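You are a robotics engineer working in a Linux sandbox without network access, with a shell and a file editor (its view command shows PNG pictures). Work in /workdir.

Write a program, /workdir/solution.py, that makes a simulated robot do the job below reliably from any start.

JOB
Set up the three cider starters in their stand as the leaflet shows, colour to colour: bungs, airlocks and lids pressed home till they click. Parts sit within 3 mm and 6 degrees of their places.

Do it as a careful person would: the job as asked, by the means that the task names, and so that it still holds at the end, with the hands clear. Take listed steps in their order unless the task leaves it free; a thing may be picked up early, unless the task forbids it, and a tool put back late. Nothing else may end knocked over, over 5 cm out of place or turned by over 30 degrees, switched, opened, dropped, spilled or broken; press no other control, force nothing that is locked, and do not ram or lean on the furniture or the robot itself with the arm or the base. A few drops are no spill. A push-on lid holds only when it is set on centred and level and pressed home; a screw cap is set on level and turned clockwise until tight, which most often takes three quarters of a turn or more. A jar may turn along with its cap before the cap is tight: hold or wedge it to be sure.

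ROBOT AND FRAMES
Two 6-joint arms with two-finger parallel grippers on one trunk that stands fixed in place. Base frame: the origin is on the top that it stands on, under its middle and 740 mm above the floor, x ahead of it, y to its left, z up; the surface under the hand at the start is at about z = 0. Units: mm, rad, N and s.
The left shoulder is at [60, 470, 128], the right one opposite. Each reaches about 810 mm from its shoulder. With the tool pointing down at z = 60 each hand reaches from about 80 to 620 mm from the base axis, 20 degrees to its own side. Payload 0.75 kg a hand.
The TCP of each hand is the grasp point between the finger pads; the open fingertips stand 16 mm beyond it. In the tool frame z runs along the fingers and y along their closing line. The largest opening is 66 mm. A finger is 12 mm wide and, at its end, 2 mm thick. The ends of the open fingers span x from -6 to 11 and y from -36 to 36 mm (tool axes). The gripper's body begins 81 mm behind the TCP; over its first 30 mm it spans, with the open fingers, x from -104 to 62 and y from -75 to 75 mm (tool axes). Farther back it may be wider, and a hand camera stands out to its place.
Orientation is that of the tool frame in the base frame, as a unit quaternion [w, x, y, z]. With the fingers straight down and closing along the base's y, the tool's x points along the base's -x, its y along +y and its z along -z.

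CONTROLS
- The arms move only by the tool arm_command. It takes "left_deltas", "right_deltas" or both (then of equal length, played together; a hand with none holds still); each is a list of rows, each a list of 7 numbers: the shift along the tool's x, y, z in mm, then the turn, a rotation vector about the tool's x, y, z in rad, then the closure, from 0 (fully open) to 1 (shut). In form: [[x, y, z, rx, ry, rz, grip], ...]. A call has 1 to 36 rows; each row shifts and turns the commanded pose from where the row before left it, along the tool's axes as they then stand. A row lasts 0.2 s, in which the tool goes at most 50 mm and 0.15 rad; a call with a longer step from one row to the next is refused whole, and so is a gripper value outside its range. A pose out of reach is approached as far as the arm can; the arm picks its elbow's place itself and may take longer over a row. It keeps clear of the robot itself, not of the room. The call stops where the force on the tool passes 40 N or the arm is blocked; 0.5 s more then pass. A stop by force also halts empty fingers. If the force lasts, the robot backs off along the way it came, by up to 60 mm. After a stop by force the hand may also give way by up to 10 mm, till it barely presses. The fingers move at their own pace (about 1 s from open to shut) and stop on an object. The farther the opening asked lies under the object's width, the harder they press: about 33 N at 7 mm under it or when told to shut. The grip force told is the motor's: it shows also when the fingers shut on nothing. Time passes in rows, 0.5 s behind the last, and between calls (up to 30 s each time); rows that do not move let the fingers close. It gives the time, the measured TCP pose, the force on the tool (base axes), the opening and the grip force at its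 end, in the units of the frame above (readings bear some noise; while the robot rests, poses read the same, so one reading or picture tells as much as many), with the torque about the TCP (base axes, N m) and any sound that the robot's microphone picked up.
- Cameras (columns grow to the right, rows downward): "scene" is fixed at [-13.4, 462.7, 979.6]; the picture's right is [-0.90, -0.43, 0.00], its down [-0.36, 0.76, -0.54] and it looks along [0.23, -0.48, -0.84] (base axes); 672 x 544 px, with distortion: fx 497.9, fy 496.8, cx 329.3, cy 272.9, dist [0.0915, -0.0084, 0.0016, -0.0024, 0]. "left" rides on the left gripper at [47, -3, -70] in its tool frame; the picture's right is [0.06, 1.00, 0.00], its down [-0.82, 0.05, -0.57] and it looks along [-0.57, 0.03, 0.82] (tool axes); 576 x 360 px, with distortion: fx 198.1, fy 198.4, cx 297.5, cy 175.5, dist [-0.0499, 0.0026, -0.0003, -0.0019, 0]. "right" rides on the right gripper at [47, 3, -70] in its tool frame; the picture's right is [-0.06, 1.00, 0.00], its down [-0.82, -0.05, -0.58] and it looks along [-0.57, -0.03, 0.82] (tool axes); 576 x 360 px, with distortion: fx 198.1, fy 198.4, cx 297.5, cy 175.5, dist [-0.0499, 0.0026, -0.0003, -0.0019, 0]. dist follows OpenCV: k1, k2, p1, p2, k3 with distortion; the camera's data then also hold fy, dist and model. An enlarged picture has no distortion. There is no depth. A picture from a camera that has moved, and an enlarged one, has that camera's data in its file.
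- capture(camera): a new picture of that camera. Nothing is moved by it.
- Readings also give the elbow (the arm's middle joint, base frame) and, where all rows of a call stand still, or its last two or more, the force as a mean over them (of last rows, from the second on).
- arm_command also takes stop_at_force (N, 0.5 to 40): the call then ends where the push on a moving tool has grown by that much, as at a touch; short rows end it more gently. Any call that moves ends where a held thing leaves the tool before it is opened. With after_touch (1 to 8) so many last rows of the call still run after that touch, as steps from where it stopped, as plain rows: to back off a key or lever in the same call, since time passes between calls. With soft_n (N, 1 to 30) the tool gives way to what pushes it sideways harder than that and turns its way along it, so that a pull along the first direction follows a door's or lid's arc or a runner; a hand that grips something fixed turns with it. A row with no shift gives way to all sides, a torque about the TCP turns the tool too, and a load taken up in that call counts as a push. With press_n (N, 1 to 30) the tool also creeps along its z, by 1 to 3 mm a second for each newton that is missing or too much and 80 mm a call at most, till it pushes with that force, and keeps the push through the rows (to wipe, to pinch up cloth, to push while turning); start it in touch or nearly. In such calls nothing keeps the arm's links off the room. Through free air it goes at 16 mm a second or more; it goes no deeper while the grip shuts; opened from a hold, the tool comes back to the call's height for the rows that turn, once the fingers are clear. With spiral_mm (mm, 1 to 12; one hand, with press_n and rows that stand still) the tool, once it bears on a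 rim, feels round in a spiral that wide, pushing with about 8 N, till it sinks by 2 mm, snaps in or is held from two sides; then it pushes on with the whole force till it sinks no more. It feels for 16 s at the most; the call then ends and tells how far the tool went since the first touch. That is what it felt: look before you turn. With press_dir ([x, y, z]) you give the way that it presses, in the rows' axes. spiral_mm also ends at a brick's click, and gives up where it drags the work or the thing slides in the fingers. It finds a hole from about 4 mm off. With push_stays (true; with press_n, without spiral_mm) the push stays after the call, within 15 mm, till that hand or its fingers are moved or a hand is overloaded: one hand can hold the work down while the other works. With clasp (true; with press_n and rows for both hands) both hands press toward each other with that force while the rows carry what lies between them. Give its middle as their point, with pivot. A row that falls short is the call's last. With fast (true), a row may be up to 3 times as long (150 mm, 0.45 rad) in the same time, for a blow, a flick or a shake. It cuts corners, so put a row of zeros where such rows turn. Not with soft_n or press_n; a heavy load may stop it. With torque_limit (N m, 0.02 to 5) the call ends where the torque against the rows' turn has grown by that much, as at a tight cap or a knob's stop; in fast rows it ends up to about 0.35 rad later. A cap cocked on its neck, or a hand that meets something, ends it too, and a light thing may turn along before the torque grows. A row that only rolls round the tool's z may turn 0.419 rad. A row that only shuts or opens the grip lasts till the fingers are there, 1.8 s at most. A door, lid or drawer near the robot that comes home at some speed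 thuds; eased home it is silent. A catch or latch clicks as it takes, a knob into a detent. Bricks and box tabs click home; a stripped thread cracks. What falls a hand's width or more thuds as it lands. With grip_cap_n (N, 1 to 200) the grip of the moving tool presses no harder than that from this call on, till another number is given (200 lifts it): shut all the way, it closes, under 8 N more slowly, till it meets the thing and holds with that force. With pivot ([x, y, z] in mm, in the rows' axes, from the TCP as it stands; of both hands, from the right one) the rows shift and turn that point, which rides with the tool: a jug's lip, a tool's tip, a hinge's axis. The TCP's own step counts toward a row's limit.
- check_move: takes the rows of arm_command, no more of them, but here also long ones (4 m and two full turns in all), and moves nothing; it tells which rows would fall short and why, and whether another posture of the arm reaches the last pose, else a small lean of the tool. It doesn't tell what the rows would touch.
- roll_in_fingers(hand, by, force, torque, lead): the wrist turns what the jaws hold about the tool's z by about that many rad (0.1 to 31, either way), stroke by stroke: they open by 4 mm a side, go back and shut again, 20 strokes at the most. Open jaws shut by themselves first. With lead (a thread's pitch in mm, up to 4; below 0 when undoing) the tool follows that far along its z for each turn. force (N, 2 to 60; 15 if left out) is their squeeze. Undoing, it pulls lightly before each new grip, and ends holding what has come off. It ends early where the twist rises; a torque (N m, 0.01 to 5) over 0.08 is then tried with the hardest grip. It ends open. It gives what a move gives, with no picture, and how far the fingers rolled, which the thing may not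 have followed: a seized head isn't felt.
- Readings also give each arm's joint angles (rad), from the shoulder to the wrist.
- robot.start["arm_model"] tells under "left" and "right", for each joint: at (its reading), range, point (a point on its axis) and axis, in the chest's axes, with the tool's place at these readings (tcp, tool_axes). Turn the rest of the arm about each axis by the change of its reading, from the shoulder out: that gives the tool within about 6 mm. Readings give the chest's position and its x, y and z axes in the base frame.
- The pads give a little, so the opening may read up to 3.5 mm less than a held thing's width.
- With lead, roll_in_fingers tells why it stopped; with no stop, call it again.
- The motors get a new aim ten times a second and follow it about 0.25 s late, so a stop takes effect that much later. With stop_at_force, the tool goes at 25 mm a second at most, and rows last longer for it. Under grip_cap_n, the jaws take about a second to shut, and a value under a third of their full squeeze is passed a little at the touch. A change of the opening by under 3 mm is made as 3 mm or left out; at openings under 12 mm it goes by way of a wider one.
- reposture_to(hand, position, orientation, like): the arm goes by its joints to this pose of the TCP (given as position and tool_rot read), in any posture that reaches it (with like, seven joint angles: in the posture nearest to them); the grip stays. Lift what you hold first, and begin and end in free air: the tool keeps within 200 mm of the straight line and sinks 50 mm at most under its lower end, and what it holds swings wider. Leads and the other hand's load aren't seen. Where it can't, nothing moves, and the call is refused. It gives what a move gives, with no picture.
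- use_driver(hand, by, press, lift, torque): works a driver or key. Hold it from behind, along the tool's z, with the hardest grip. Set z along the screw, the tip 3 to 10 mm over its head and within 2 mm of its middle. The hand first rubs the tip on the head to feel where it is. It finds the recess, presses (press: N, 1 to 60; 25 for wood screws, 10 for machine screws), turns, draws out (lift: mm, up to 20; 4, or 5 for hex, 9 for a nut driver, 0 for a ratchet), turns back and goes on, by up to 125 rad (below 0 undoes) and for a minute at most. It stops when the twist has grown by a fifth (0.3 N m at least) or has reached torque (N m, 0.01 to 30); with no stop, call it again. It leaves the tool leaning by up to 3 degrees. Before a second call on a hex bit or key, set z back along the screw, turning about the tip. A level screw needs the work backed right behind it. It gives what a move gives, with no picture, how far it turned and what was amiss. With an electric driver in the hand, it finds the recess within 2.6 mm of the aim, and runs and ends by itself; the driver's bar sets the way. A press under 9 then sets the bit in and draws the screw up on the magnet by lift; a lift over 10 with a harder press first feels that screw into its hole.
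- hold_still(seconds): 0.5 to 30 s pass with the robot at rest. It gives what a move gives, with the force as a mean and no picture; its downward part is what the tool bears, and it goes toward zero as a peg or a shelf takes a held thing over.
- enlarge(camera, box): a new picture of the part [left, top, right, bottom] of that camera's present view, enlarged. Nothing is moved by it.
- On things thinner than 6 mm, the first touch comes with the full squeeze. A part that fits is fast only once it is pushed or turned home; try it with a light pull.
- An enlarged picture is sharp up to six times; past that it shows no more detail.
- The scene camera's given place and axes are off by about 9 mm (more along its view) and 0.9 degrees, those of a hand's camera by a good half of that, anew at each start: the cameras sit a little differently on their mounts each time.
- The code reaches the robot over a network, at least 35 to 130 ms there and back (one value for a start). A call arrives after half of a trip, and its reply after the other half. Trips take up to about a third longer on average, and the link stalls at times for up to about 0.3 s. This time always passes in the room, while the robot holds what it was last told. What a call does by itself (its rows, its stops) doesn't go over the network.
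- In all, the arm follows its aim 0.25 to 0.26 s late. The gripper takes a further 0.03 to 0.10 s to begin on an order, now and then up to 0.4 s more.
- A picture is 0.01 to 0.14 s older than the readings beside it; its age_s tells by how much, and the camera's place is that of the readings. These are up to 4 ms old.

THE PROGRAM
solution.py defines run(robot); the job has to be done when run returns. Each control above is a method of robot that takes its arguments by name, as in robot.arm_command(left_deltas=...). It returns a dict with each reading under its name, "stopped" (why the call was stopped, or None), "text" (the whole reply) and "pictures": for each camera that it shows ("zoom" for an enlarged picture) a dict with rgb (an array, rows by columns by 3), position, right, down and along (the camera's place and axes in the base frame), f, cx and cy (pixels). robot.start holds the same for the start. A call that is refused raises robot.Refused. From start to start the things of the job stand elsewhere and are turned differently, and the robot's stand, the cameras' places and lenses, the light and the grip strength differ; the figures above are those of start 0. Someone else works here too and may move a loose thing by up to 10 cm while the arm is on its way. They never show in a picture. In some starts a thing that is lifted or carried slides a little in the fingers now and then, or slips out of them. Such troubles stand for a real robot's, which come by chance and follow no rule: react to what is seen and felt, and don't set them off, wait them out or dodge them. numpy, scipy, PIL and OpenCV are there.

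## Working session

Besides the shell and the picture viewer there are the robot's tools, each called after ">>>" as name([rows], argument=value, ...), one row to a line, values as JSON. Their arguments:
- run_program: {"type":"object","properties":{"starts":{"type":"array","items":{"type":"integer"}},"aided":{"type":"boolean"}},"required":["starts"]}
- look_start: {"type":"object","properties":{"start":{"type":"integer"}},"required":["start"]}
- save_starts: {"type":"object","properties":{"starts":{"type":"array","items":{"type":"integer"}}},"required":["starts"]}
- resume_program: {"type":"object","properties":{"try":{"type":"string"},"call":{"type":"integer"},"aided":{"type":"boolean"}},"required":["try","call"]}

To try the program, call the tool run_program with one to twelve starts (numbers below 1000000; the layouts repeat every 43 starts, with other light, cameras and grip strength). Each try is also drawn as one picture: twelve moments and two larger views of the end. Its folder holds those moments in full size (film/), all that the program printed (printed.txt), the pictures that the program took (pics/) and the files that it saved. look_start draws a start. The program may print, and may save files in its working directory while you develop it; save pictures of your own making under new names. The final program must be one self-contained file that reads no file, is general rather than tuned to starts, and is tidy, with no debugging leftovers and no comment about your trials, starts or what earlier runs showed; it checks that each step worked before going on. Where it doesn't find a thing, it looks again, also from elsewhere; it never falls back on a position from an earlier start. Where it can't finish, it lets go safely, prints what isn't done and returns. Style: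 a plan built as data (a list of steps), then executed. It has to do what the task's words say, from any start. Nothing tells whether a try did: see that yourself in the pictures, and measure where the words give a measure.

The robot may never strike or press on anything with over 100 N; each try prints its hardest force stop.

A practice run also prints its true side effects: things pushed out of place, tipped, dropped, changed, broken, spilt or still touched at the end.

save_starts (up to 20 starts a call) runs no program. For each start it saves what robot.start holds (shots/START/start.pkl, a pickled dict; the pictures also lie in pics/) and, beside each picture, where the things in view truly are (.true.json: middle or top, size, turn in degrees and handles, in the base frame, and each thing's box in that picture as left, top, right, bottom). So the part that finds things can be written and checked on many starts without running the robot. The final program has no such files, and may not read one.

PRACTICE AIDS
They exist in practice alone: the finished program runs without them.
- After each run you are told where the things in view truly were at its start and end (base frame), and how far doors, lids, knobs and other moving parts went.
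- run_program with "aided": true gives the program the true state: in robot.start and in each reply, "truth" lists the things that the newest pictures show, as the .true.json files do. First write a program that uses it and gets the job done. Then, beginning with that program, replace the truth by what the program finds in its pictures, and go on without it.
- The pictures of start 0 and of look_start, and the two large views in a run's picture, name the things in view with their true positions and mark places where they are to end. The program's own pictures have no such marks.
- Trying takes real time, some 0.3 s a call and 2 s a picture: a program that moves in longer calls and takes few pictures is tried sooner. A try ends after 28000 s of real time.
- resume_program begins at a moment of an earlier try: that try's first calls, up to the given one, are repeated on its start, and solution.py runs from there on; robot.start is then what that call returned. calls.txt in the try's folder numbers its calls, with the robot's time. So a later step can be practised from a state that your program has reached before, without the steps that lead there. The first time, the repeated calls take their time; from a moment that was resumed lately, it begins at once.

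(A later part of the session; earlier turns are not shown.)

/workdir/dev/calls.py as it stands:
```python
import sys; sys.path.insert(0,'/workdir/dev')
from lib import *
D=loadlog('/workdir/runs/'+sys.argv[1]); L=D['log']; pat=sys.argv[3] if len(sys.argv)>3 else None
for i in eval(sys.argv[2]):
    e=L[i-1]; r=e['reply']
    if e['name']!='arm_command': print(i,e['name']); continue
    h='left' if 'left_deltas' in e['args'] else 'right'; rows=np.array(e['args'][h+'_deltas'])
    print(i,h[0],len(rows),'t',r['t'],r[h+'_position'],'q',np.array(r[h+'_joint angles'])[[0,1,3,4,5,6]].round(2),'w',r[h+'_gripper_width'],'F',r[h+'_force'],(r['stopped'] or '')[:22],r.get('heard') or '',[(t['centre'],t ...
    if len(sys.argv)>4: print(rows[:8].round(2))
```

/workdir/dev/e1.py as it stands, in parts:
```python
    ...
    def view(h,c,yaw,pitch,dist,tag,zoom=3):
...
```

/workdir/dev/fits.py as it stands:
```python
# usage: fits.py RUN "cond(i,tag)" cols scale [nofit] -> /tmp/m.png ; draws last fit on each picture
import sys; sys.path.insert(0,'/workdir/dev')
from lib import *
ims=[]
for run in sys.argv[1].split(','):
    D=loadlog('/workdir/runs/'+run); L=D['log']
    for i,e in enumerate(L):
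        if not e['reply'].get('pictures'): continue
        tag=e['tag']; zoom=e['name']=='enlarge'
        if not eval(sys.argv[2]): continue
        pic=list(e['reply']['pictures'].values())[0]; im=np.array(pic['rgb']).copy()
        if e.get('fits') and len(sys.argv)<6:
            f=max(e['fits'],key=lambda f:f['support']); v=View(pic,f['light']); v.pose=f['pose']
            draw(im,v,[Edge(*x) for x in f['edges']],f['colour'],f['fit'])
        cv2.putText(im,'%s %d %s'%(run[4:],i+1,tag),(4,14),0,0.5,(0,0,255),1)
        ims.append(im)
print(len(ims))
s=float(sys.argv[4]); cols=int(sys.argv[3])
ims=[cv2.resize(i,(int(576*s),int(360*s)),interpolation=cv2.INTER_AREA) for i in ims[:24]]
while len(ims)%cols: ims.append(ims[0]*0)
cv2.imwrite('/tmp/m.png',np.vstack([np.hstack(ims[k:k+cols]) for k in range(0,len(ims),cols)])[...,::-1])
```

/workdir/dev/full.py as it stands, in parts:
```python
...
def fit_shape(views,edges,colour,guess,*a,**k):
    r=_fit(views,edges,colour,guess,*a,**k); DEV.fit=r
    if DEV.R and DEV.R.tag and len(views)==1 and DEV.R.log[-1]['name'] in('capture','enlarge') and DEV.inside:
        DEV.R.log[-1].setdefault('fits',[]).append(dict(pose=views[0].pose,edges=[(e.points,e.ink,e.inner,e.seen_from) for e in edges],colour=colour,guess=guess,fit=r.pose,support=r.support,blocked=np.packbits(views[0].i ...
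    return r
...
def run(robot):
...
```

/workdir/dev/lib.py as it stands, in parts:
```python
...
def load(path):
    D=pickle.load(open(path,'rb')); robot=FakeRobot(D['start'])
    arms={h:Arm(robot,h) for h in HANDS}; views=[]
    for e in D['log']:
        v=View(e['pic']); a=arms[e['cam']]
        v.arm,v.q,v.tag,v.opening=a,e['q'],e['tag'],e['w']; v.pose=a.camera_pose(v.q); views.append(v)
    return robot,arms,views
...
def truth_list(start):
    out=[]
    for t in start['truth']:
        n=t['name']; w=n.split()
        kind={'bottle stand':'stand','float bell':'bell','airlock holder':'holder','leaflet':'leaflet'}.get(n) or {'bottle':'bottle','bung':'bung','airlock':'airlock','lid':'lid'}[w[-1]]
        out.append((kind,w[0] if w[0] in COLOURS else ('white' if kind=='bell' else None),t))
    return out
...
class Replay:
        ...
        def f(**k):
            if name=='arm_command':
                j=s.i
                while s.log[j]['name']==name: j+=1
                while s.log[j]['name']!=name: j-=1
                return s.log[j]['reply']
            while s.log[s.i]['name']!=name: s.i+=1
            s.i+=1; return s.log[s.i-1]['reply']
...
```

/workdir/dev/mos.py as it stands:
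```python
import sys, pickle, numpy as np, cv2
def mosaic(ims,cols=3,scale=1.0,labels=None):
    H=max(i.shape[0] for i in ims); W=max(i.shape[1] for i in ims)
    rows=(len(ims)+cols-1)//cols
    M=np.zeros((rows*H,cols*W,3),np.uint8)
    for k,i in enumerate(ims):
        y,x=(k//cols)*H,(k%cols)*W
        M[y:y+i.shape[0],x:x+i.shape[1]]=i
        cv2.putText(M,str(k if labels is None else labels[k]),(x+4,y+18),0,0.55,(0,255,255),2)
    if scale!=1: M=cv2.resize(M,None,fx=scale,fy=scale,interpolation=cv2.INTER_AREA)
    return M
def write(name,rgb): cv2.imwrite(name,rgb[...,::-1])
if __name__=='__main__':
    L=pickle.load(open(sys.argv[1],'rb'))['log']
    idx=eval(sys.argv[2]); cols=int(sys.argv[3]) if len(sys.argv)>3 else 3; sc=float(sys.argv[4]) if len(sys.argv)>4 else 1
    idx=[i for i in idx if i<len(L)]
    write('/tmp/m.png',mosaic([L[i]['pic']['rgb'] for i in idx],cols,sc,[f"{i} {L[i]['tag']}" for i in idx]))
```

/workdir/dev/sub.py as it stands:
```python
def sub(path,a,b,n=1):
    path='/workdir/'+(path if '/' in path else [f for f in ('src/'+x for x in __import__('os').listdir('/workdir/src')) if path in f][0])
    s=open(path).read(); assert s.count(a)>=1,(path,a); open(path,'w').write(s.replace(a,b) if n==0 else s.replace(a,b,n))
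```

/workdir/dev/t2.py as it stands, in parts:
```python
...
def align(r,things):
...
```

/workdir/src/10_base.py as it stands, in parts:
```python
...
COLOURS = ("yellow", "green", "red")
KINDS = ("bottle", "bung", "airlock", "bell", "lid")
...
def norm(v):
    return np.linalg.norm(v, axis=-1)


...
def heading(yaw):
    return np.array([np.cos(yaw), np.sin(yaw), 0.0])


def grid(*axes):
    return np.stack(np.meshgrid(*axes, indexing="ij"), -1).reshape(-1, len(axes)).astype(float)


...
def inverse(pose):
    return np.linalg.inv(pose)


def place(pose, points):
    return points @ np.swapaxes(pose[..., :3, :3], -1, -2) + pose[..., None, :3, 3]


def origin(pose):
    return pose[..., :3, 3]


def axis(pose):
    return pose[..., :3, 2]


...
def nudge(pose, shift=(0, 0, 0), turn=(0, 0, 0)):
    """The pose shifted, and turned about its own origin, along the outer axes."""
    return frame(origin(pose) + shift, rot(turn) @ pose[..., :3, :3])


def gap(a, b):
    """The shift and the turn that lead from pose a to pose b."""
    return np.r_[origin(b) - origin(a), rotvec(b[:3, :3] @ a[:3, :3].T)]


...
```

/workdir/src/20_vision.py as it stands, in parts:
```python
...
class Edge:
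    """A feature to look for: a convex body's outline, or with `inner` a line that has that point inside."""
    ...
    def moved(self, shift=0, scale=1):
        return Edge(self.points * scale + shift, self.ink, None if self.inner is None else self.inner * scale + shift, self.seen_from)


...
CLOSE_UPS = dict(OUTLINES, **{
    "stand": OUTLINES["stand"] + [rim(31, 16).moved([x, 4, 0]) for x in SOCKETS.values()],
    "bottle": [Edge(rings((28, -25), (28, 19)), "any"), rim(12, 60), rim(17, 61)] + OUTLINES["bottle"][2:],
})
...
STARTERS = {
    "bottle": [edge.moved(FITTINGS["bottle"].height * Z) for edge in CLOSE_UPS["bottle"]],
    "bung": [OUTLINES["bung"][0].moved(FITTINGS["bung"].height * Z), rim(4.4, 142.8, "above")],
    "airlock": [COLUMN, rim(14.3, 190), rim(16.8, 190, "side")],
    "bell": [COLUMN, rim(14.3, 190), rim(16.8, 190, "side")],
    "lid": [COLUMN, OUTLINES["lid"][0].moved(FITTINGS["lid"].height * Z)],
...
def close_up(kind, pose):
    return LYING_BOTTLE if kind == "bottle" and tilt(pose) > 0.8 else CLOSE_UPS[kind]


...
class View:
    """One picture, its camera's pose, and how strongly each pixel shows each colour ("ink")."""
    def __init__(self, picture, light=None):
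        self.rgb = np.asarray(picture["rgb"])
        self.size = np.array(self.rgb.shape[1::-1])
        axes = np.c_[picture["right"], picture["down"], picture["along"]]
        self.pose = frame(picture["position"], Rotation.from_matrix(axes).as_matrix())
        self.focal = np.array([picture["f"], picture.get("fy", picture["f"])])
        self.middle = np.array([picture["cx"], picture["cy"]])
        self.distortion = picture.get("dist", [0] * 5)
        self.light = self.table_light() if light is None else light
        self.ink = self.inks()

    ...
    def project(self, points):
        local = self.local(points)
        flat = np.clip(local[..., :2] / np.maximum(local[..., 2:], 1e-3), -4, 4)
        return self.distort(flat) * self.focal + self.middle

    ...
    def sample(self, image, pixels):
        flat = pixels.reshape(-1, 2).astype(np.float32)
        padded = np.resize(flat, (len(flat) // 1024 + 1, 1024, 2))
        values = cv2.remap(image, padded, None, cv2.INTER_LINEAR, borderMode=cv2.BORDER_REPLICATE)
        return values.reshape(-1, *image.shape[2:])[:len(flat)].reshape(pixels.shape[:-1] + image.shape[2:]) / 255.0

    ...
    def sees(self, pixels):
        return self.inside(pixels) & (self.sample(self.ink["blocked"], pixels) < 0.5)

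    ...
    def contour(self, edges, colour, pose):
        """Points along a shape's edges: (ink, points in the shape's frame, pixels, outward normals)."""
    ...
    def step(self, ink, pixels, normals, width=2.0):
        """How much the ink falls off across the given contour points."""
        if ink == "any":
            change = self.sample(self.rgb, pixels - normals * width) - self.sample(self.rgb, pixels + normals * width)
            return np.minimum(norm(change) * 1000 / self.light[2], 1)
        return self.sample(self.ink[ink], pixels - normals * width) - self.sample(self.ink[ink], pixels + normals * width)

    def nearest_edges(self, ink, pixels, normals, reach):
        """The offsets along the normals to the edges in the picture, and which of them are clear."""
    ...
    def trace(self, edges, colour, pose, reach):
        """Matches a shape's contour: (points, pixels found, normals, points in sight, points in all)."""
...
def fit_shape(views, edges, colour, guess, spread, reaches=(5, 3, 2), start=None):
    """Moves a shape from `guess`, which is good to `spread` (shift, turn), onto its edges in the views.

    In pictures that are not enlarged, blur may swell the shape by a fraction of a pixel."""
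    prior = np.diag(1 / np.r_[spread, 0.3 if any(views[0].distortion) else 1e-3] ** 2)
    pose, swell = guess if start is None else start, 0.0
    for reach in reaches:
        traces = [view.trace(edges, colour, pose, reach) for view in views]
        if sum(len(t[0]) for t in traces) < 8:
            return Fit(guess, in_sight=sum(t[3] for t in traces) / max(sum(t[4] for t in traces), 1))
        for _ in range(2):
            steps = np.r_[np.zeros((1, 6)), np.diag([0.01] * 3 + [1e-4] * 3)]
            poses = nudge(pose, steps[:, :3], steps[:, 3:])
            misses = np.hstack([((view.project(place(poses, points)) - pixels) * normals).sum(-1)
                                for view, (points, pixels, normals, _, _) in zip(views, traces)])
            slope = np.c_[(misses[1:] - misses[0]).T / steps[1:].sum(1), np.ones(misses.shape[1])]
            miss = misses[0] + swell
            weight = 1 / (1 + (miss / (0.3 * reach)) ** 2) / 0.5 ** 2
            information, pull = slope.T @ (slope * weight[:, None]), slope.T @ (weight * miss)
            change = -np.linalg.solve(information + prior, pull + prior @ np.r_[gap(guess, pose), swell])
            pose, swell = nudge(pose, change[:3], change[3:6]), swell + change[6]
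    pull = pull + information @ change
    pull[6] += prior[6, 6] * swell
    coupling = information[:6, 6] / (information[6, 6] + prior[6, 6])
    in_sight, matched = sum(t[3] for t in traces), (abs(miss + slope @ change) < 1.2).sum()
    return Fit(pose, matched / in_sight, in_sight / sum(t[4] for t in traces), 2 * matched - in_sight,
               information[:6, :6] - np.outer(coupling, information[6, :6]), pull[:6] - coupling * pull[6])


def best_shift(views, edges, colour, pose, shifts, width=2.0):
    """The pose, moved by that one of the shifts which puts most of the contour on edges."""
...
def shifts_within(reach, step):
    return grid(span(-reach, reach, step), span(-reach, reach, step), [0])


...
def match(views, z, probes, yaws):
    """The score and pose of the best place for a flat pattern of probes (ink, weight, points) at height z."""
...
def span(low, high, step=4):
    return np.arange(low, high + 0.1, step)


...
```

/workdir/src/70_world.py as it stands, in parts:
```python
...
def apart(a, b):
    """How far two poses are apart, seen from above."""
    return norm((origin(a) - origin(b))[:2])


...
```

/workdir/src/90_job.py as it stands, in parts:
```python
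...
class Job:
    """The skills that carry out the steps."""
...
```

View /tmp/m.png

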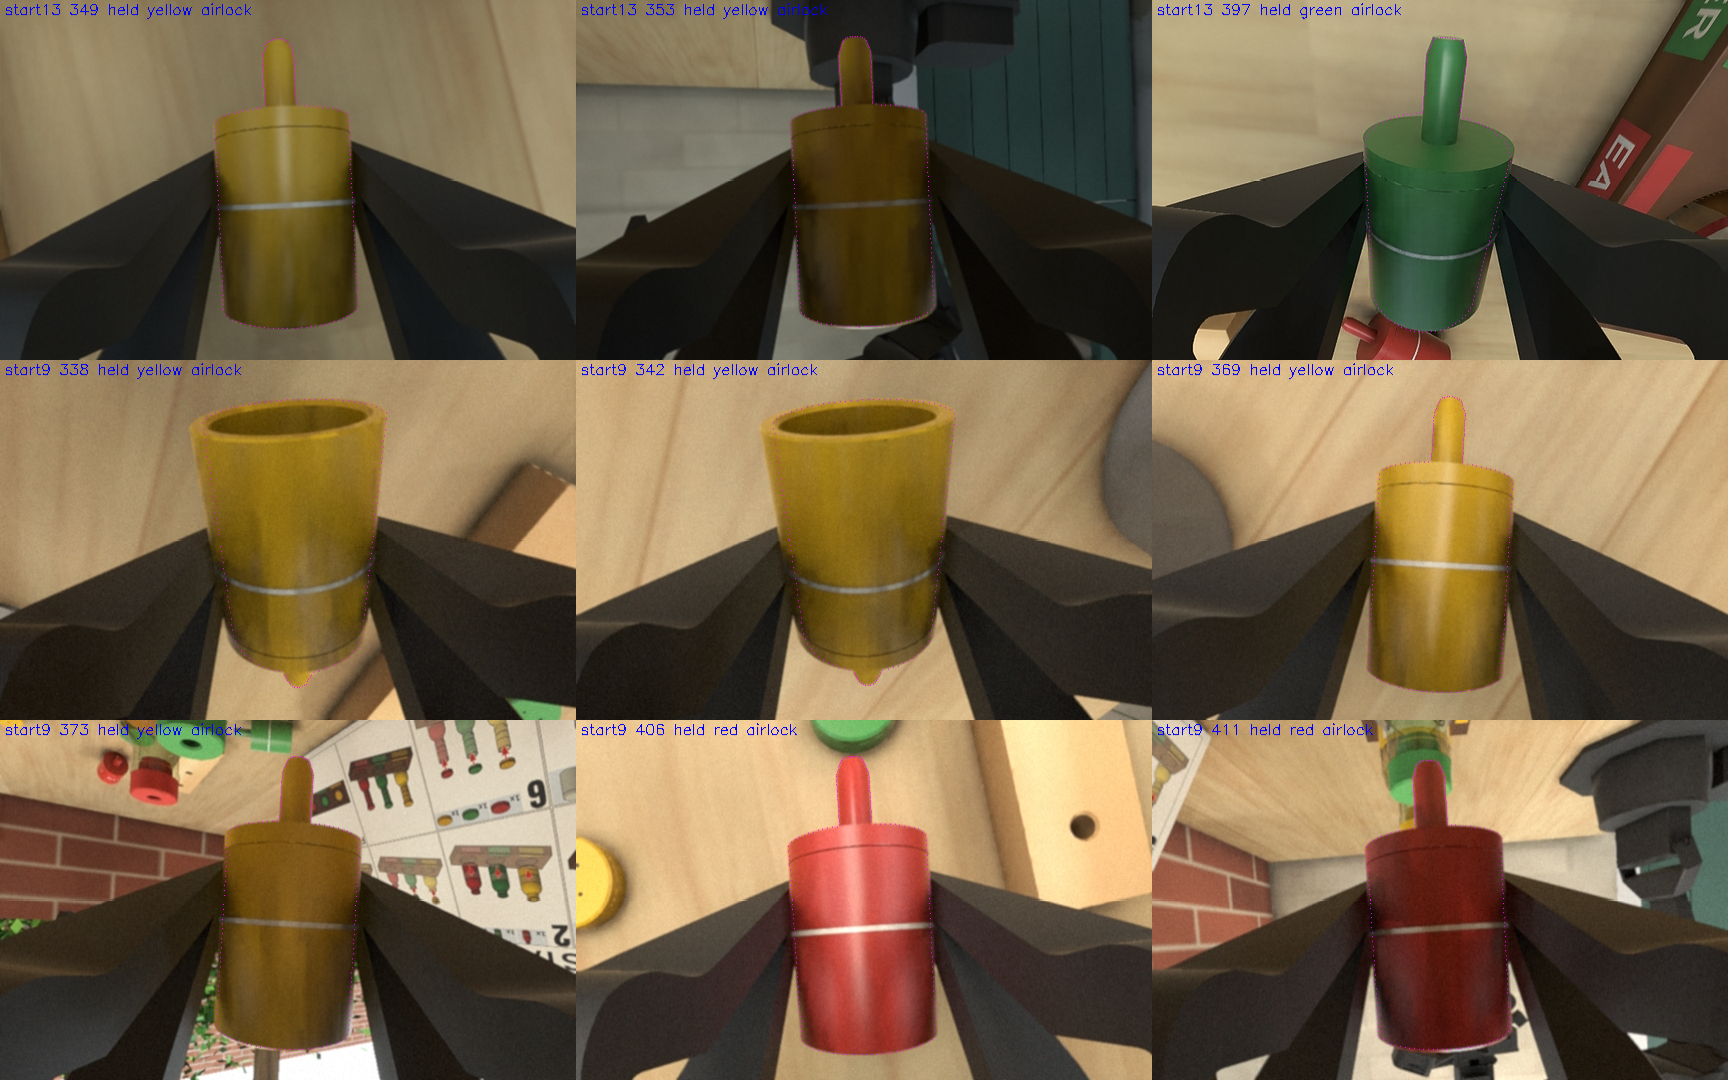

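```bash
cd /workdir && export OMP_NUM_THREADS=1 OPENBLAS_NUM_THREADS=1; cat > dev/squash.py <<'E'
exec(open('/workdir/dev/lib.py').read())
import collections
from multiprocessing import Pool
WIDTH=dict(bung=33,airlock=33.6,bell=22,lid=41)
def one(run):
    D=pickle.load(open(run+'/log.pkl','rb')); L=D['log']; out=[]
    for i,e in enumerate(L):
        if not(e['tag'].startswith('held') and e.get('fits')): continue
        kind=e['tag'].split()[-1]
        if kind=='bottle': continue
        p=next(x for x in L[i::-1] if x['name']=='arm_command')
        if not p['tag'].startswith('pick'): continue
        hand=e['args']['camera']; w=p['reply'][hand+'_gripper_width']; f=e['fits'][0]
        pic=e['reply']['pictures']['zoom']; pic['rgb']=cv2.imdecode(pic['jpg'],cv2.IMREAD_COLOR); v=View(pic,f['light']); v.pose=f['pose']
        v.ink['blocked']=np.unpackbits(f['blocked'])[:v.size.prod()].reshape(v.size[::-1])*np.uint8(255)
        res=[]; S=np.arange(0.9,1.025,0.01)
        for s in S:
            edges=[x.moved(scale=[1,s,1]) for x in CLOSE_UPS[kind]]
            ft=fit_shape([v],edges,f['colour'],f['guess'],Job.IN_HAND,(8,5,3,2),f['fit'])
            pts,px,nr,n,_=v.trace(edges,f['colour'],ft.pose,3); m=((v.project(place(ft.pose,pts))-px)*nr).sum(1)
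            res.append(((np.minimum(m*m,2).sum()+2*(n-len(m)))/max(n,1),ft))
        k=np.argmin([r[0] for r in res]); g=f['guess']; lean=np.degrees(np.arctan2(-inverse(g)[2,0],-inverse(g)[2,2]))
        out.append((kind,run[-2:].strip('t'),w,lean,S[k],res[k][0],res[k][1].support,[np.r_[gap(g,r[1].pose)[[0,2]],np.degrees(gap(g,r[1].pose)[4]),r[1].support] for r in res],k))
    return out
if __name__=='__main__':
    with Pool(2) as p: R=sum(p.map(one,sorted(glob.glob('/workdir/runs/%s_start*'%sys.argv[1]))),[])
    pickle.dump(R,open('/tmp/sq.pkl','wb'))
    for kind in WIDTH:
        print(kind,' '.join('%.1f:%.2f'%(r[2],r[4]) for r in sorted(R,key=lambda r:r[2]) if r[0]==kind and r[6]>0.85))
        for k,s in enumerate(np.arange(0.9,1.025,0.01)):
            a=np.array([r[7][k] for r in R if r[0]==kind])
            if s>0.945: print('   s %.2f mean dx %5.2f dz %5.2f pitch %5.2f sup %.3f | sd %.2f %.2f %.2f'%(s,*a.mean(0),*a.std(0)[:3]))
E
time python3 dev/squash.py 020
```

```text
bung /workdir/dev/squash.py:32: RuntimeWarning: Mean of empty slice.
  if s>0.945: print('   s %.2f mean dx %5.2f dz %5.2f pitch %5.2f sup %.3f | sd %.2f %.2f %.2f'%(s,*a.mean(0),*a.std(0)[:3]))
numpy/_core/_methods.py:144: RuntimeWarning: invalid value encountered in scalar divide
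  ret = ret.dtype.type(ret / rcount)
Traceback (most recent call last):
  File "/workdir/dev/squash.py", line 32, in <module>
    if s>0.945: print('   s %.2f mean dx %5.2f dz %5.2f pitch %5.2f sup %.3f | sd %.2f %.2f %.2f'%(s,*a.mean(0),*a.std(0)[:3]))
                                                                                                  ^^^^^^^^^^^^^^^^^^^^^^^^^^^^
TypeError: Value after * must be an iterable, not numpy.float64

real	0m1.452s
user	0m1.430s
sys	0m0.235s
```

```bash
cd /workdir && export OMP_NUM_THREADS=1 OPENBLAS_NUM_THREADS=1; cat dev/rec.py | head -30; sed -i "s/p=next(x for x in L\[i::-1\] if x\['name'\]=='arm_command')/p=next(x for x in L[i::-1] if x['name']=='arm_command'); pk=next(x for x in L[i::-1] if x['tag'].startswith(('part','put')))/; s/if not p\['tag'\].startswith('pick'): continue/if not pk['tag'].startswith('part'): continue/" dev/squash.py; time python3 dev/squash.py 020
```

```text
import pickle, time, traceback
np.set_printoptions(suppress=True, linewidth=200, precision=2)
class Rec:
    """dev wrapper: records every call"""
    def __init__(s, robot): s.robot=robot; s.start=robot.start; s.Refused=robot.Refused; s.log=[]; s.tag=''; s.truth={}; s.t=0
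    def __getattr__(s, name):
        def f(**k):
            r=getattr(s.robot,name)(**k)
            s.t=r.get('t',s.t)
            s.log.append(dict(name=name,args=k,reply=r,tag=s.tag))
            return r
        return f
    def save(s, **more):
        pickle.dump(dict(start=s.start,log=s.log,**more),open('log.pkl','wb'))
def truth_list(start):
    out=[]
    for t in start.get('truth') or []:
        n=t['name']; w=n.split()
        kind={'bottle stand':'stand','float bell':'bell','airlock holder':'holder','leaflet':'leaflet'}.get(n) or {'bottle':'bottle','bung':'bung','airlock':'airlock','lid':'lid'}.get(w[-1])
        out.append((kind,w[0] if w[0] in COLOURS else ('white' if kind=='bell' else None),t))
    return out
def check_world(w,start):
    T=truth_list(start); A=[];B=[];N=[]
    for t in w.parts+[w.stand]:
        cand=[np.array(x['centre'][:2]) for k,c,x in T if k==t.kind and c==t.colour]
        if t.lost: print('   MISSING',t)
        elif cand: A.append(origin(t.pose)[:2]); B.append(min(cand,key=lambda p:norm(p-A[-1]))); N.append(str(t))
    if not A: return frame()
    A=np.array(A);B=np.array(B); ok=norm(A-B)<40
bung 29.3:0.95 29.4:0.95 29.4:0.96 29.4:0.95 29.4:0.95 29.6:0.95 29.7:0.95 29.8:0.95 29.8:0.96 29.9:0.95 30.0:0.95 30.0:0.95 30.1:0.95 30.2:0.94 30.3:0.94 30.3:0.94 30.3:0.94 30.4:0.94 30.5:0.95 30.5:0.95 30.5:0.94 30.7:0.95 30.7:0.95 30.7:0.95 30.7:0.95 30.7:0.95 30.8:0.95 30.8:0.95 30.8:0.95 31.0:0.96
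   s 0.95 mean dx -0.12 dz  0.22 pitch  0.06 sup 0.975 | sd 0.27 0.26 0.29
   s 0.96 mean dx -0.25 dz  0.44 pitch  0.08 sup 0.967 | sd 0.26 0.26 0.33
   s 0.97 mean dx -0.36 dz  0.62 pitch  0.10 sup 0.915 | sd 0.27 0.26 0.38
   s 0.98 mean dx -0.47 dz  0.80 pitch  0.11 sup 0.834 | sd 0.27 0.28 0.43
   s 0.99 mean dx -0.57 dz  0.97 pitch  0.08 sup 0.758 | sd 0.27 0.29 0.52
   s 1.00 mean dx -0.66 dz  1.12 pitch  0.05 sup 0.705 | sd 0.28 0.32 0.65
   s 1.01 mean dx -0.74 dz  1.24 pitch  0.03 sup 0.646 | sd 0.28 0.34 0.80
   s 1.02 mean dx -0.79 dz  1.34 pitch  0.03 sup 0.587 | sd 0.29 0.35 0.90
airlock 30.3:1.01 30.4:1.00 31.3:1.01 31.6:1.00 31.7:1.00 31.8:1.00 31.8:1.00 31.9:1.00 31.9:1.00 31.9:1.01 31.9:1.00 31.9:1.00 31.9:1.01 32.0:1.00 32.3:0.99 32.4:1.00 32.4:1.00 32.4:1.01 32.4:1.00 32.5:1.00 32.5:1.00 32.5:0.99 32.5:1.00 32.6:1.01 32.6:0.99 32.7:1.01 32.8:0.99 32.8:1.00 32.9:1.00 32.9:1.00 32.9:0.99 32.9:1.01 32.9:1.00 32.9:1.02
   s 0.95 mean dx  0.26 dz -0.74 pitch  1.27 sup 0.821 | sd 0.51 0.91 1.66
   s 0.96 mean dx  0.23 dz -0.63 pitch  1.16 sup 0.850 | sd 0.50 0.80 1.41
   s 0.97 mean dx  0.19 dz -0.52 pitch  1.07 sup 0.868 | sd 0.49 0.68 1.20
   s 0.98 mean dx  0.15 dz -0.39 pitch  0.96 sup 0.905 | sd 0.49 0.59 1.04
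   s 0.99 mean dx  0.11 dz -0.26 pitch  0.81 sup 0.945 | sd 0.48 0.52 0.96
   s 1.00 mean dx  0.07 dz -0.14 pitch  0.67 sup 0.957 | sd 0.48 0.47 0.94
   s 1.01 mean dx  0.02 dz -0.02 pitch  0.55 sup 0.955 | sd 0.48 0.45 0.97
   s 1.02 mean dx -0.03 dz  0.10 pitch  0.46 sup 0.933 | sd 0.49 0.44 1.00
bell 20.5:1.00 20.6:0.97 20.6:1.00 20.6:1.01 20.6:0.99 20.7:1.00 20.8:0.97 20.9:1.00 20.9:0.99 20.9:1.00 20.9:1.00 20.9:1.00 20.9:0.99 21.1:1.01 21.1:1.00 21.1:1.00 21.1:1.00
   s 0.95 mean dx  1.35 dz -3.29 pitch -2.33 sup 0.692 | sd 1.03 1.82 3.60
   s 0.96 mean dx  1.05 dz -2.66 pitch -1.88 sup 0.741 | sd 0.92 1.56 2.95
   s 0.97 mean dx  0.78 dz -2.09 pitch -1.51 sup 0.784 | sd 0.78 1.27 2.27
   s 0.98 mean dx  0.52 dz -1.54 pitch -1.14 sup 0.815 | sd 0.64 0.97 1.68
   s 0.99 mean dx  0.21 dz -0.90 pitch -0.68 sup 0.834 | sd 0.49 0.70 1.09
   s 1.00 mean dx -0.10 dz -0.27 pitch -0.17 sup 0.831 | sd 0.40 0.51 0.84
   s 1.01 mean dx -0.40 dz  0.35 pitch  0.29 sup 0.813 | sd 0.37 0.54 1.08
   s 1.02 mean dx -0.69 dz  0.95 pitch  0.73 sup 0.799 | sd 0.44 0.75 1.44
lid 39.8:1.02 39.8:0.99 40.0:1.00 40.0:1.00 40.0:1.01 40.0:0.94 40.0:0.93 40.0:1.01 40.0:0.94 40.1:1.00 40.2:0.98 40.3:0.99 40.3:0.99 40.3:0.98 40.3:0.98 40.4:1.02 40.6:0.97 40.7:1.01 40.7:0.97
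   s 0.95 mean dx  1.16 dz -3.00 pitch  3.65 sup 0.814 | sd 0.45 0.64 2.04
   s 0.96 mean dx  0.88 dz -2.38 pitch  2.95 sup 0.821 | sd 0.39 0.53 1.60
   s 0.97 mean dx  0.63 dz -1.80 pitch  2.40 sup 0.846 | sd 0.36 0.42 1.14
   s 0.98 mean dx  0.31 dz -1.09 pitch  1.35 sup 0.844 | sd 0.33 0.46 0.97
   s 0.99 mean dx  0.03 dz -0.45 pitch  0.56 sup 0.863 | sd 0.31 0.42 0.79
   s 1.00 mean dx -0.23 dz  0.15 pitch -0.17 sup 0.868 | sd 0.30 0.37 0.71
   s 1.01 mean dx -0.48 dz  0.75 pitch -0.92 sup 0.868 | sd 0.30 0.36 0.74
   s 1.02 mean dx -0.74 dz  1.37 pitch -1.74 sup 0.864 | sd 0.32 0.38 1.07
real	0m16.041s
user	0m25.769s
sys	0m0.302s
```

```bash
cd /workdir && export OMP_NUM_THREADS=1 OPENBLAS_NUM_THREADS=1
python3 dev/calls.py 020_start10 "range(546,556)" "float"| cut -c1-150; python3 dev/fits.py 020_start0,020_start1,020_start4,020_start5,020_start7,020_start9,020_start10,020_start11,020_start13 "e.get('fits') and max(f['support'] for f in e['fits'])<0.56 and not (run=='020_start13' and 400<i<520)" 4 0.62
```

```text
546 enlarge
547 r 1 t 640.3 [311.2, 54.9, 260.0] q [ 1.14  0.35  1.12 -0.07  1.    0.15] w 38.5 F [3.5, 8.2, 4.4]   [([308.0, 66.0, 165.0], 0), ([363.0, -274.0, 1
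548 r 32 t 647.3 [363.8, -279.3, 96.5] q [ 0.66  0.36  1.59 -0.18  1.62  2.69] w 38.5 F [4.2, 4.2, -0.1]   [([308.0, 66.0, 165.0], 0), ([363.0, -274.0
549 r 1 t 648.1 [363.6, -280.0, 96.4] q [ 0.66  0.36  1.6  -0.18  1.62  2.69] w 38.5 F [1.0, 1.6, 0.1]   [([308.0, 66.0, 165.0], 0), ([363.0, -274.0, 
550 capture
551 enlarge
552 r 2 t 649.5 [364.2, -275.9, 80.0] q [ 0.68  0.37  1.63 -0.2   1.54  2.68] w 38.5 F [2.2, 1.0, 4.3]   [([308.0, 66.0, 165.0], 0), ([363.0, -274.0, 
553 l 1 t 650.3 [298.3, 425.7, 249.9] q [ 0.22 -0.38  1.88 -0.04  1.65 -0.03] w 27.6 F [1.3, -0.1, -0.3]   [([308.0, 66.0, 165.0], 0), ([363.0, -274.0
554 r 1 t 651.1 [364.0, -276.0, 79.5] q [ 0.68  0.37  1.64 -0.2   1.54  2.68] w 38.5 F [1.1, -0.9, 4.0]   [([308.0, 66.0, 165.0], 0), ([363.0, -274.0,
555 r 1 t 652.2 [363.9, -276.1, 79.3] q [ 0.68  0.37  1.64 -0.2   1.54  2.68] w 38.5 F [-0.4, -0.2, 3.5]   [([308.0, 66.0, 165.0], 0), ([363.0, -274.0
17
```

View /tmp/m.png

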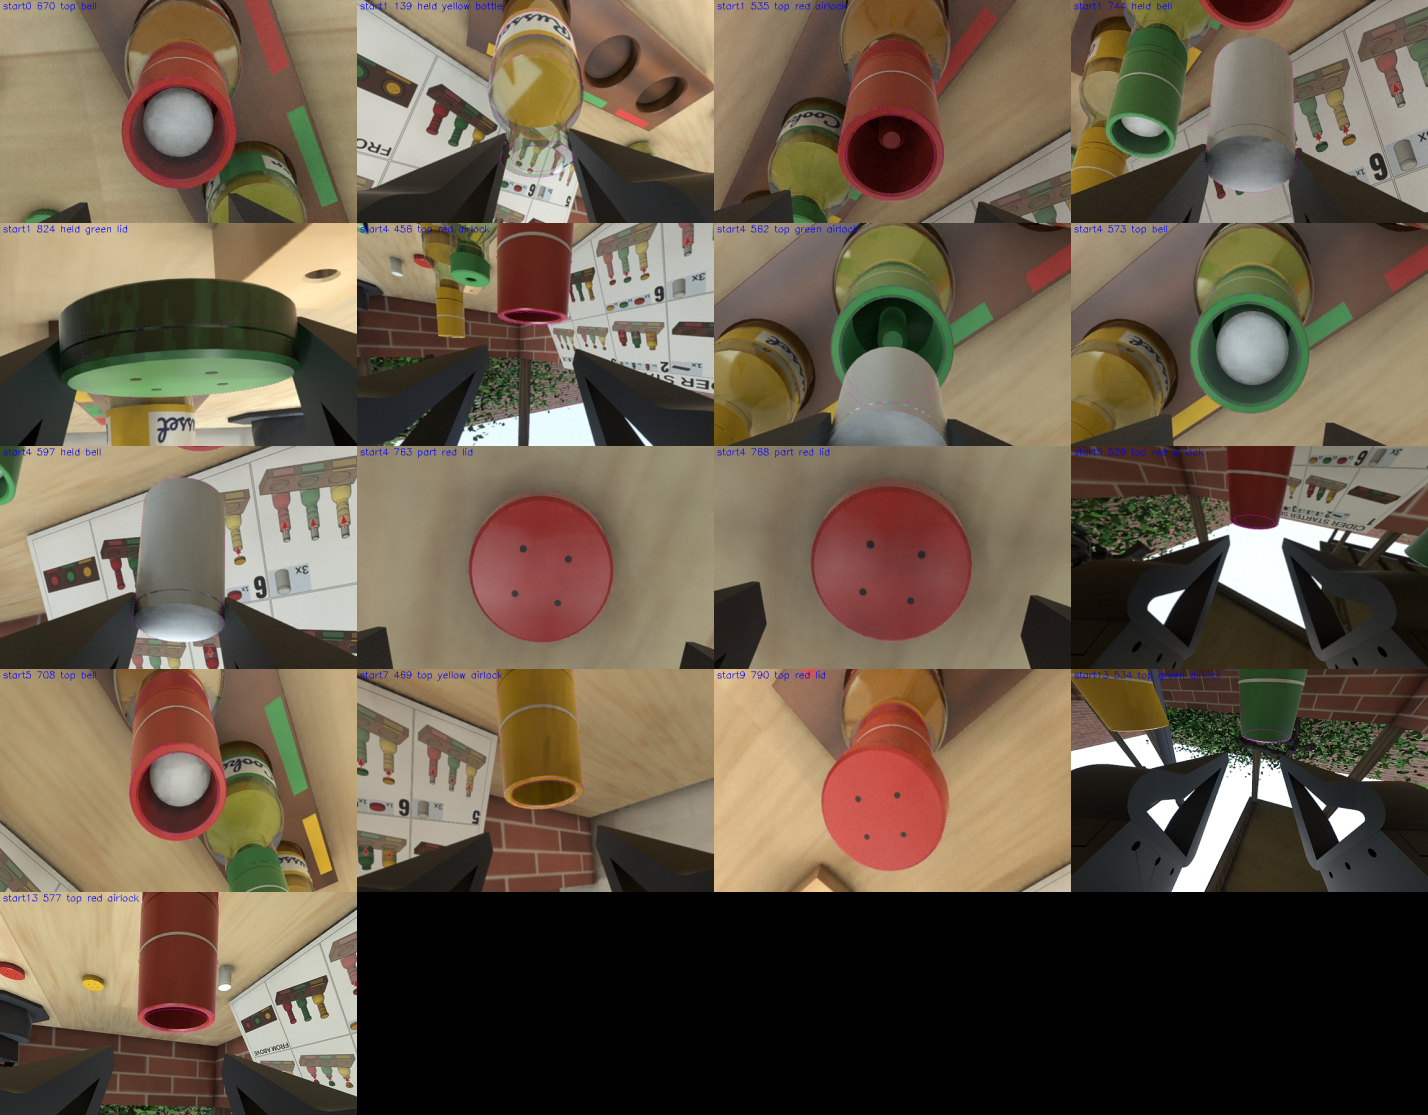

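```bash
cd /workdir && export OMP_NUM_THREADS=1 OPENBLAS_NUM_THREADS=1; cat > dev/match.py <<'E'
# usage: match.py RUN:CALL ... -> /tmp/m.png ; contour points green (matched) / red (not) / blue (no edge), beside the inks
exec(open('/workdir/dev/lib.py').read())
ims=[]; LL={}
for a in sys.argv[1:]:
    run,i=a.split(':'); L=LL[run]=LL.get(run) or pickle.load(open('/workdir/runs/%s/log.pkl'%run,'rb'))['log']; e=L[int(i)-1]
    pic=list(e['reply']['pictures'].values())[0]; pic['rgb']=cv2.imdecode(pic['jpg'],cv2.IMREAD_COLOR); f=max(e['fits'],key=lambda f:f['support'])
    v=View(pic,f['light']); v.pose=f['pose']; v.ink['blocked']=np.unpackbits(f['blocked'])[:v.size.prod()].reshape(v.size[::-1])*np.uint8(255)
    im=np.array(pic['rgb']).copy()
    for ink,pts,px,nr,keep in v.contour([Edge(*x) for x in f['edges']],f['colour'],f['fit']):
        keep=keep&v.sees(px)
        if keep.any():
            off,clear=v.nearest_edges(ink,px[keep],nr[keep],2)
            for p,o,c in zip(px[keep],off,clear): cv2.circle(im,tuple(np.round(p).astype(int)),1,(0,0,255) if not c else (0,255,0) if abs(o)<1.2 else (255,0,255),-1)
    cv2.putText(im,'%s %.2f'%(a,f['support']),(4,14),0,0.5,(255,255,255),1)
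    ims.append(np.hstack([im,np.dstack([v.ink[f['colour'] or 'wood']]*3)[::2,::2].repeat(2,0)[:360]]))
while len(ims)%2: ims.append(ims[0]*0)
cv2.imwrite('/tmp/m.png',np.vstack([np.hstack(ims[k:k+2]) for k in range(0,len(ims),2)])[...,::-1])
E
python3 dev/match.py 020_start4:768 020_start4:573 020_start0:670 020_start9:790 020_start7:469 020_start1:824
```

```text
(no output)
```

View /tmp/m.png

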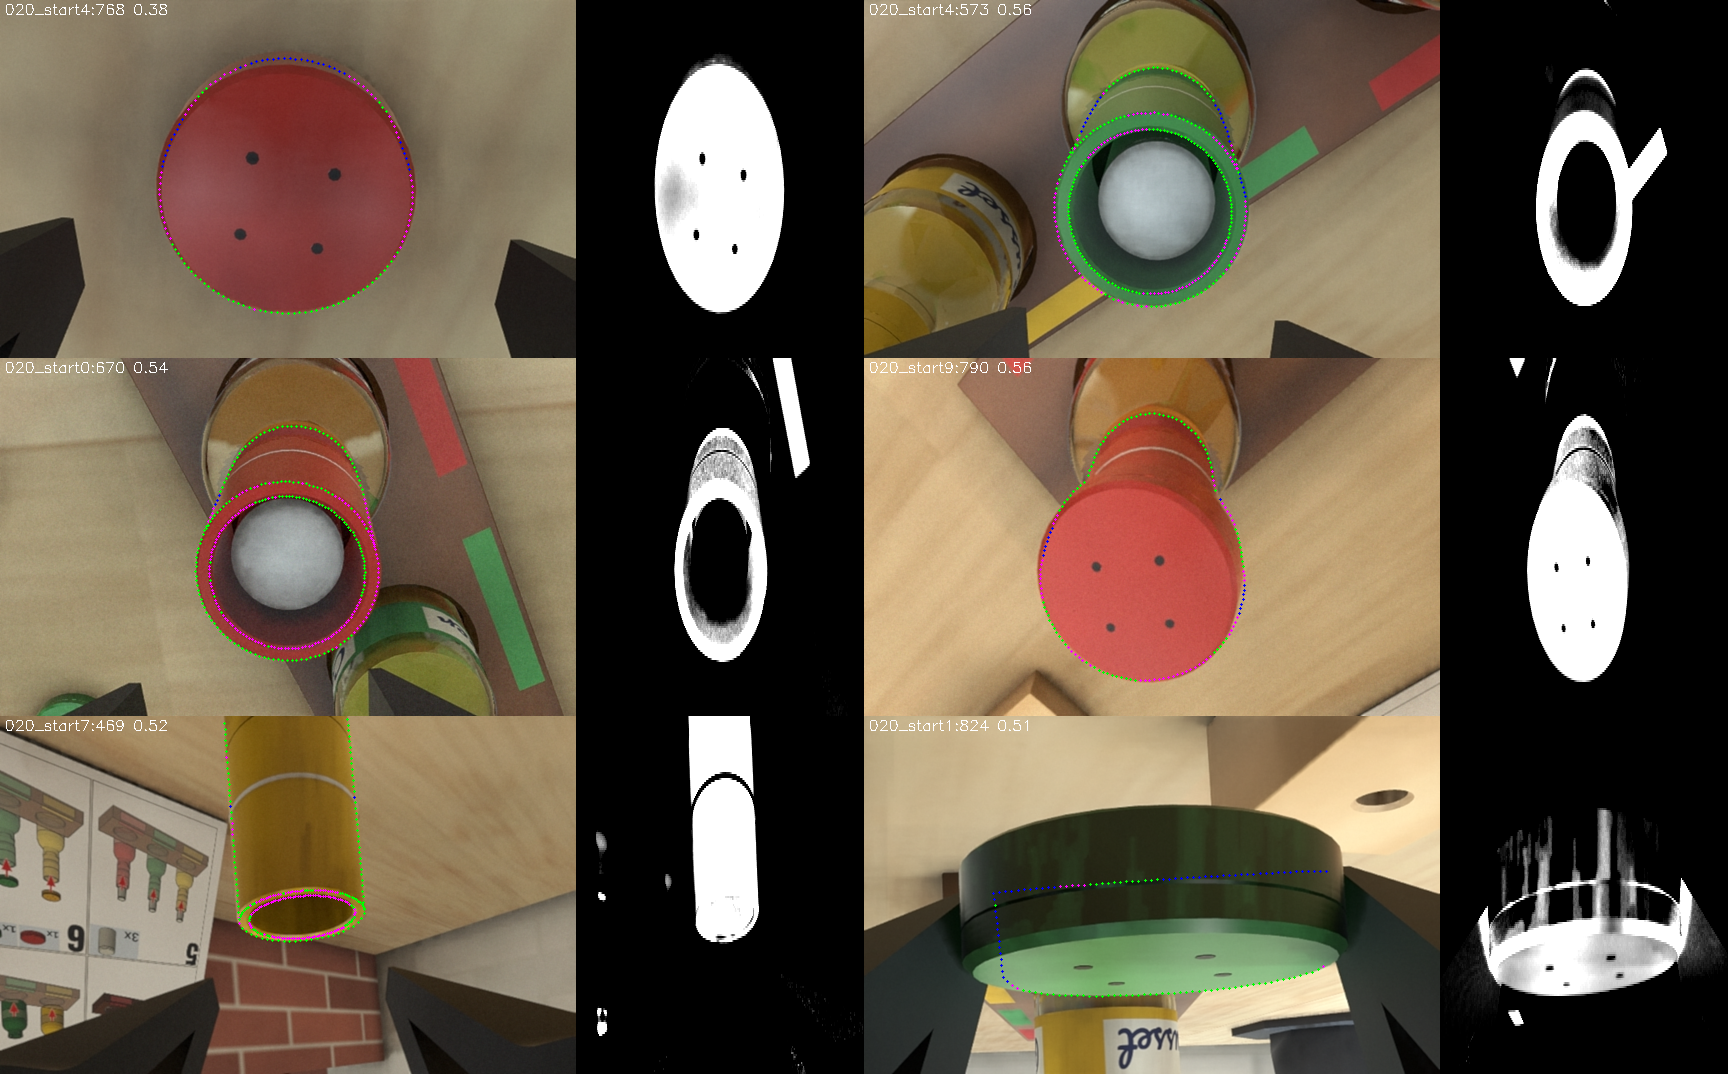

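```bash
cd /workdir && export OMP_NUM_THREADS=1 OPENBLAS_NUM_THREADS=1; python3 - <<'E'
exec(open('/workdir/dev/sub.py').read())
sub('vision','''        if ink == "any":
            change = self.sample(self.rgb, pixels - normals * width) - self.sample(self.rgb, pixels + normals * width)
            return np.minimum(norm(change) * 1000 / self.light[2], 1)
        return self.sample(self.ink[ink], pixels - normals * width) - self.sample(self.ink[ink], pixels + normals * width)
''','''        def fall(image):
            return self.sample(image, pixels - normals * width) - self.sample(image, pixels + normals * width)

        if ink == "any":
            return np.minimum(norm(fall(self.rgb)) * 1000 / self.light[2], 1)
        if self.enlarged and ink in COLOURS + ("white",) and OPT.any:
            return np.maximum(fall(self.ink[ink]), OPT.any * self.step("any", pixels, normals, width))
        return fall(self.ink[ink])
''')
sub('vision','''        self.distortion = picture.get("dist", [0] * 5)
''','''        self.distortion = picture.get("dist", [0] * 5)
        self.enlarged = not any(self.distortion)
''')
sub('vision','0.3 if any(views[0].distortion) else 1e-3]','1e-3 if any(view.enlarged for view in views) else 0.3]')
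sub('vision','''    in_sight, matched = sum(t[3] for t in traces), (abs(miss + slope @ change) < 1.2).sum()
''','''    tolerance = np.clip(OPT.tol * norm(slope[:, :3]), 1.2, 3)
    in_sight, matched = sum(t[3] for t in traces), (abs(miss + slope @ change) < tolerance).sum()
''')
E
cat > dev/bench.py <<'E'
exec(open('/workdir/dev/lib.py').read())
import collections
from multiprocessing import Pool
class OPT: any=0; tol=0
VARS=eval(sys.argv[2])
def one(run):
    D=pickle.load(open(run+'/log.pkl','rb')); L=D['log']; G=D['G']; out=[]; name=run[-2:].strip('t')
    if name=='6': L=L[:535]
    for i,e in enumerate(L):
        mode=e['tag'].split(' ')[0]
        if not(mode in('held','part','top') and e.get('fits')): continue
        kind=e['tag'].split()[-1]; f=e['fits'][0]; col=f['colour']
        pic=e['reply']['pictures']['zoom']; pic['rgb']=cv2.imdecode(pic['jpg'],cv2.IMREAD_COLOR); v=View(pic,f['light']); v.pose=f['pose']
        v.ink['blocked']=np.unpackbits(f['blocked'])[:v.size.prod()].reshape(v.size[::-1])*np.uint8(255); g=f['guess']; res=[]
        for OPT.any,OPT.tol,reaches in VARS:
            if mode=='held':
                edges=[x.moved(scale=[1,.945 if kind=='bung' else 1,1]) for x in CLOSE_UPS[kind]]
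                ft=fit_shape([v],edges,col,g,Job.IN_HAND,reaches,best_shift([v],edges,col,g,grid(span(-3,3,.5),span(-2,2,.5),[0]),3)); neg=0
                for turn in (-.6,-.3,.3,.6) if i%2 else ():
                    g2=best_shift([v],edges,col,nudge(g,turn=turn*Y),grid(span(-14,14,2),[0],span(-14,14,2)),3); o=fit_shape([v],edges,col,g2,Job.SLID,reaches)
                    if o.in_sight>.4 and max(norm(origin(o.pose)-origin(ft.pose)),40*norm(axis(o.pose)-axis(ft.pose)))>6: neg=max(neg,o.support)
                err=gap(g,ft.pose)[:3]
            else:
                edges,spread,reach=(close_up(kind,g),Job.ON_TABLE,8) if mode=='part' else (STARTERS[kind],Job.IN_SOCKET,7)
                fit=lambda ed,g:fit_shape([v],ed,col,g,spread,reaches,best_shift([v],ed,col,g,shifts_within(reach,1 if mode=='part' else .7),3))
                ft=fit(edges,g); o=fit(edges,nudge(g,22*heading(i))); neg=o.support*(o.in_sight>(.4 if mode=='part' else .15))*(apart(o.pose,ft.pose)>5)
                if mode=='top' and kind in('bottle','bung'):
                    o=fit(STARTERS[KINDS[KINDS.index(kind)+1]],g); neg=max(neg,o.support*(o.in_sight>.15))
                p=origin(G@ft.pose); tk='airlock' if (mode,kind)==('top','bell') else kind; c=[np.array(t['centre']) for k,cc,t in truth_list(e['reply']) if k==tk]
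                err=min((p-x for x in c),key=lambda d:norm(d[:2]))*[1,1,0] if c else np.zeros(3)
                if norm(err)>10: err=0*err
            res.append((ft.support,neg,norm(err)))
        out.append(((mode,kind),'%s:%d'%(name,i+1),res))
    return out
if __name__=='__main__':
    with Pool(2) as p: R=sum(p.map(one,sorted(glob.glob('/workdir/runs/%s_start*'%sys.argv[1])),1),[])
    pickle.dump(R,open('/tmp/bench.pkl','wb'))
    for key in sorted({r[0] for r in R}):
        a=np.array([r[2] for r in R if r[0]==key])
        print('%-4s %-7s %3d'%(*key,len(a)),' | '.join('pos %.2f %.2f %.2f neg %.2f %.2f err %.2f %.1f'%(*np.percentile(a[:,k,0],[0,5,50]),*np.percentile(a[:,k,1],[95,100]),np.sqrt((a[:,k,2]**2).mean()),a[:,k,2].max()) for k in range(len(VARS))))
E
time python3 dev/bench.py 020 "[(0,0,(8,5,3,2)),(0,.4,(8,5,3,3)),(.5,.4,(8,5,3,3))]"
```

```text
held airlock  87 pos 0.40 0.49 0.92 neg 0.58 0.71 err 1.03 3.3 | pos 0.48 0.56 0.94 neg 0.61 0.75 err 1.06 3.3 | pos 0.81 0.91 0.99 neg 0.72 0.77 err 0.94 3.3
held bell     62 pos 0.35 0.54 0.91 neg 0.58 0.72 err 1.04 4.0 | pos 0.39 0.54 0.93 neg 0.67 0.81 err 1.06 4.2 | pos 0.87 0.88 1.00 neg 0.75 0.79 err 1.09 4.2
held bottle   96 pos 0.55 0.62 0.73 neg 0.52 0.59 err 0.46 1.3 | pos 0.61 0.65 0.76 neg 0.55 0.61 err 0.46 1.4 | pos 0.61 0.65 0.76 neg 0.55 0.61 err 0.46 1.4
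held bung     60 pos 0.81 0.86 0.99 neg 0.53 0.56 err 0.42 0.8 | pos 0.81 0.89 1.00 neg 0.75 0.82 err 0.42 0.8 | pos 0.94 0.97 1.00 neg 0.75 0.83 err 0.41 0.8
held lid      66 pos 0.39 0.65 0.85 neg 0.53 1.00 err 0.76 3.6 | pos 0.48 0.67 0.88 neg 0.68 1.00 err 0.77 3.6 | pos 0.47 0.96 1.00 neg 0.79 1.00 err 0.73 4.0
part airlock  75 pos 0.73 0.81 0.97 neg 0.48 0.56 err 0.91 2.0 | pos 0.76 0.85 0.98 neg 0.49 0.56 err 0.91 2.0 | pos 0.85 0.91 0.99 neg 0.51 0.64 err 0.91 2.0
part bell     63 pos 0.61 0.74 0.87 neg 0.21 0.26 err 1.21 2.3 | pos 0.63 0.76 0.90 neg 0.23 0.29 err 1.22 2.3 | pos 0.86 0.87 0.96 neg 0.26 0.33 err 1.21 2.3
part bottle   78 pos 0.61 0.67 0.75 neg 0.28 0.32 err 1.01 2.1 | pos 0.66 0.69 0.78 neg 0.35 0.41 err 1.01 2.0 | pos 0.66 0.69 0.78 neg 0.35 0.41 err 1.01 2.0
part bung     60 pos 0.91 0.98 1.00 neg 0.12 0.14 err 1.07 2.0 | pos 0.92 1.00 1.00 neg 0.19 0.25 err 1.07 2.0 | pos 0.99 1.00 1.00 neg 0.24 0.27 err 1.07 2.0
part lid      61 pos 0.38 0.59 0.84 neg 0.06 0.18 err 0.96 2.4 | pos 0.59 0.63 0.87 neg 0.07 0.22 err 0.99 2.5 | pos 0.73 0.76 0.94 neg 0.16 0.52 err 0.92 1.9
top  airlock  55 pos 0.50 0.52 0.71 neg 0.37 0.60 err 1.29 3.4 | pos 0.51 0.67 0.84 neg 0.41 0.69 err 1.42 3.4 | pos 0.56 0.71 0.87 neg 0.45 0.86 err 1.52 3.4
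top  bell     56 pos 0.50 0.54 0.67 neg 0.28 0.39 err 1.03 2.0 | pos 0.74 0.76 0.84 neg 0.35 0.43 err 1.13 2.1 | pos 0.75 0.78 0.90 neg 0.43 0.47 err 1.22 2.5
top  bottle   62 pos 0.68 0.72 0.77 neg 0.29 0.39 err 1.04 2.1 | pos 0.70 0.74 0.82 neg 0.34 0.46 err 1.04 2.1 | pos 0.70 0.74 0.82 neg 0.55 0.85 err 1.04 2.1
top  bung    104 pos 0.57 0.65 0.91 neg 0.44 0.56 err 0.97 1.8 | pos 0.63 0.74 0.98 neg 0.54 0.65 err 1.00 2.0 | pos 0.67 0.79 0.98 neg 0.75 0.84 err 2.17 8.6
top  lid      48 pos 0.55 0.76 0.86 neg 0.14 0.16 err 1.41 4.4 | pos 0.74 0.78 0.88 neg 0.15 0.16 err 1.48 4.8 | pos 0.79 0.91 0.96 neg 0.27 0.32 err 1.62 4.7
real	1m52.230s
user	3m20.795s
sys	0m2.193s
```

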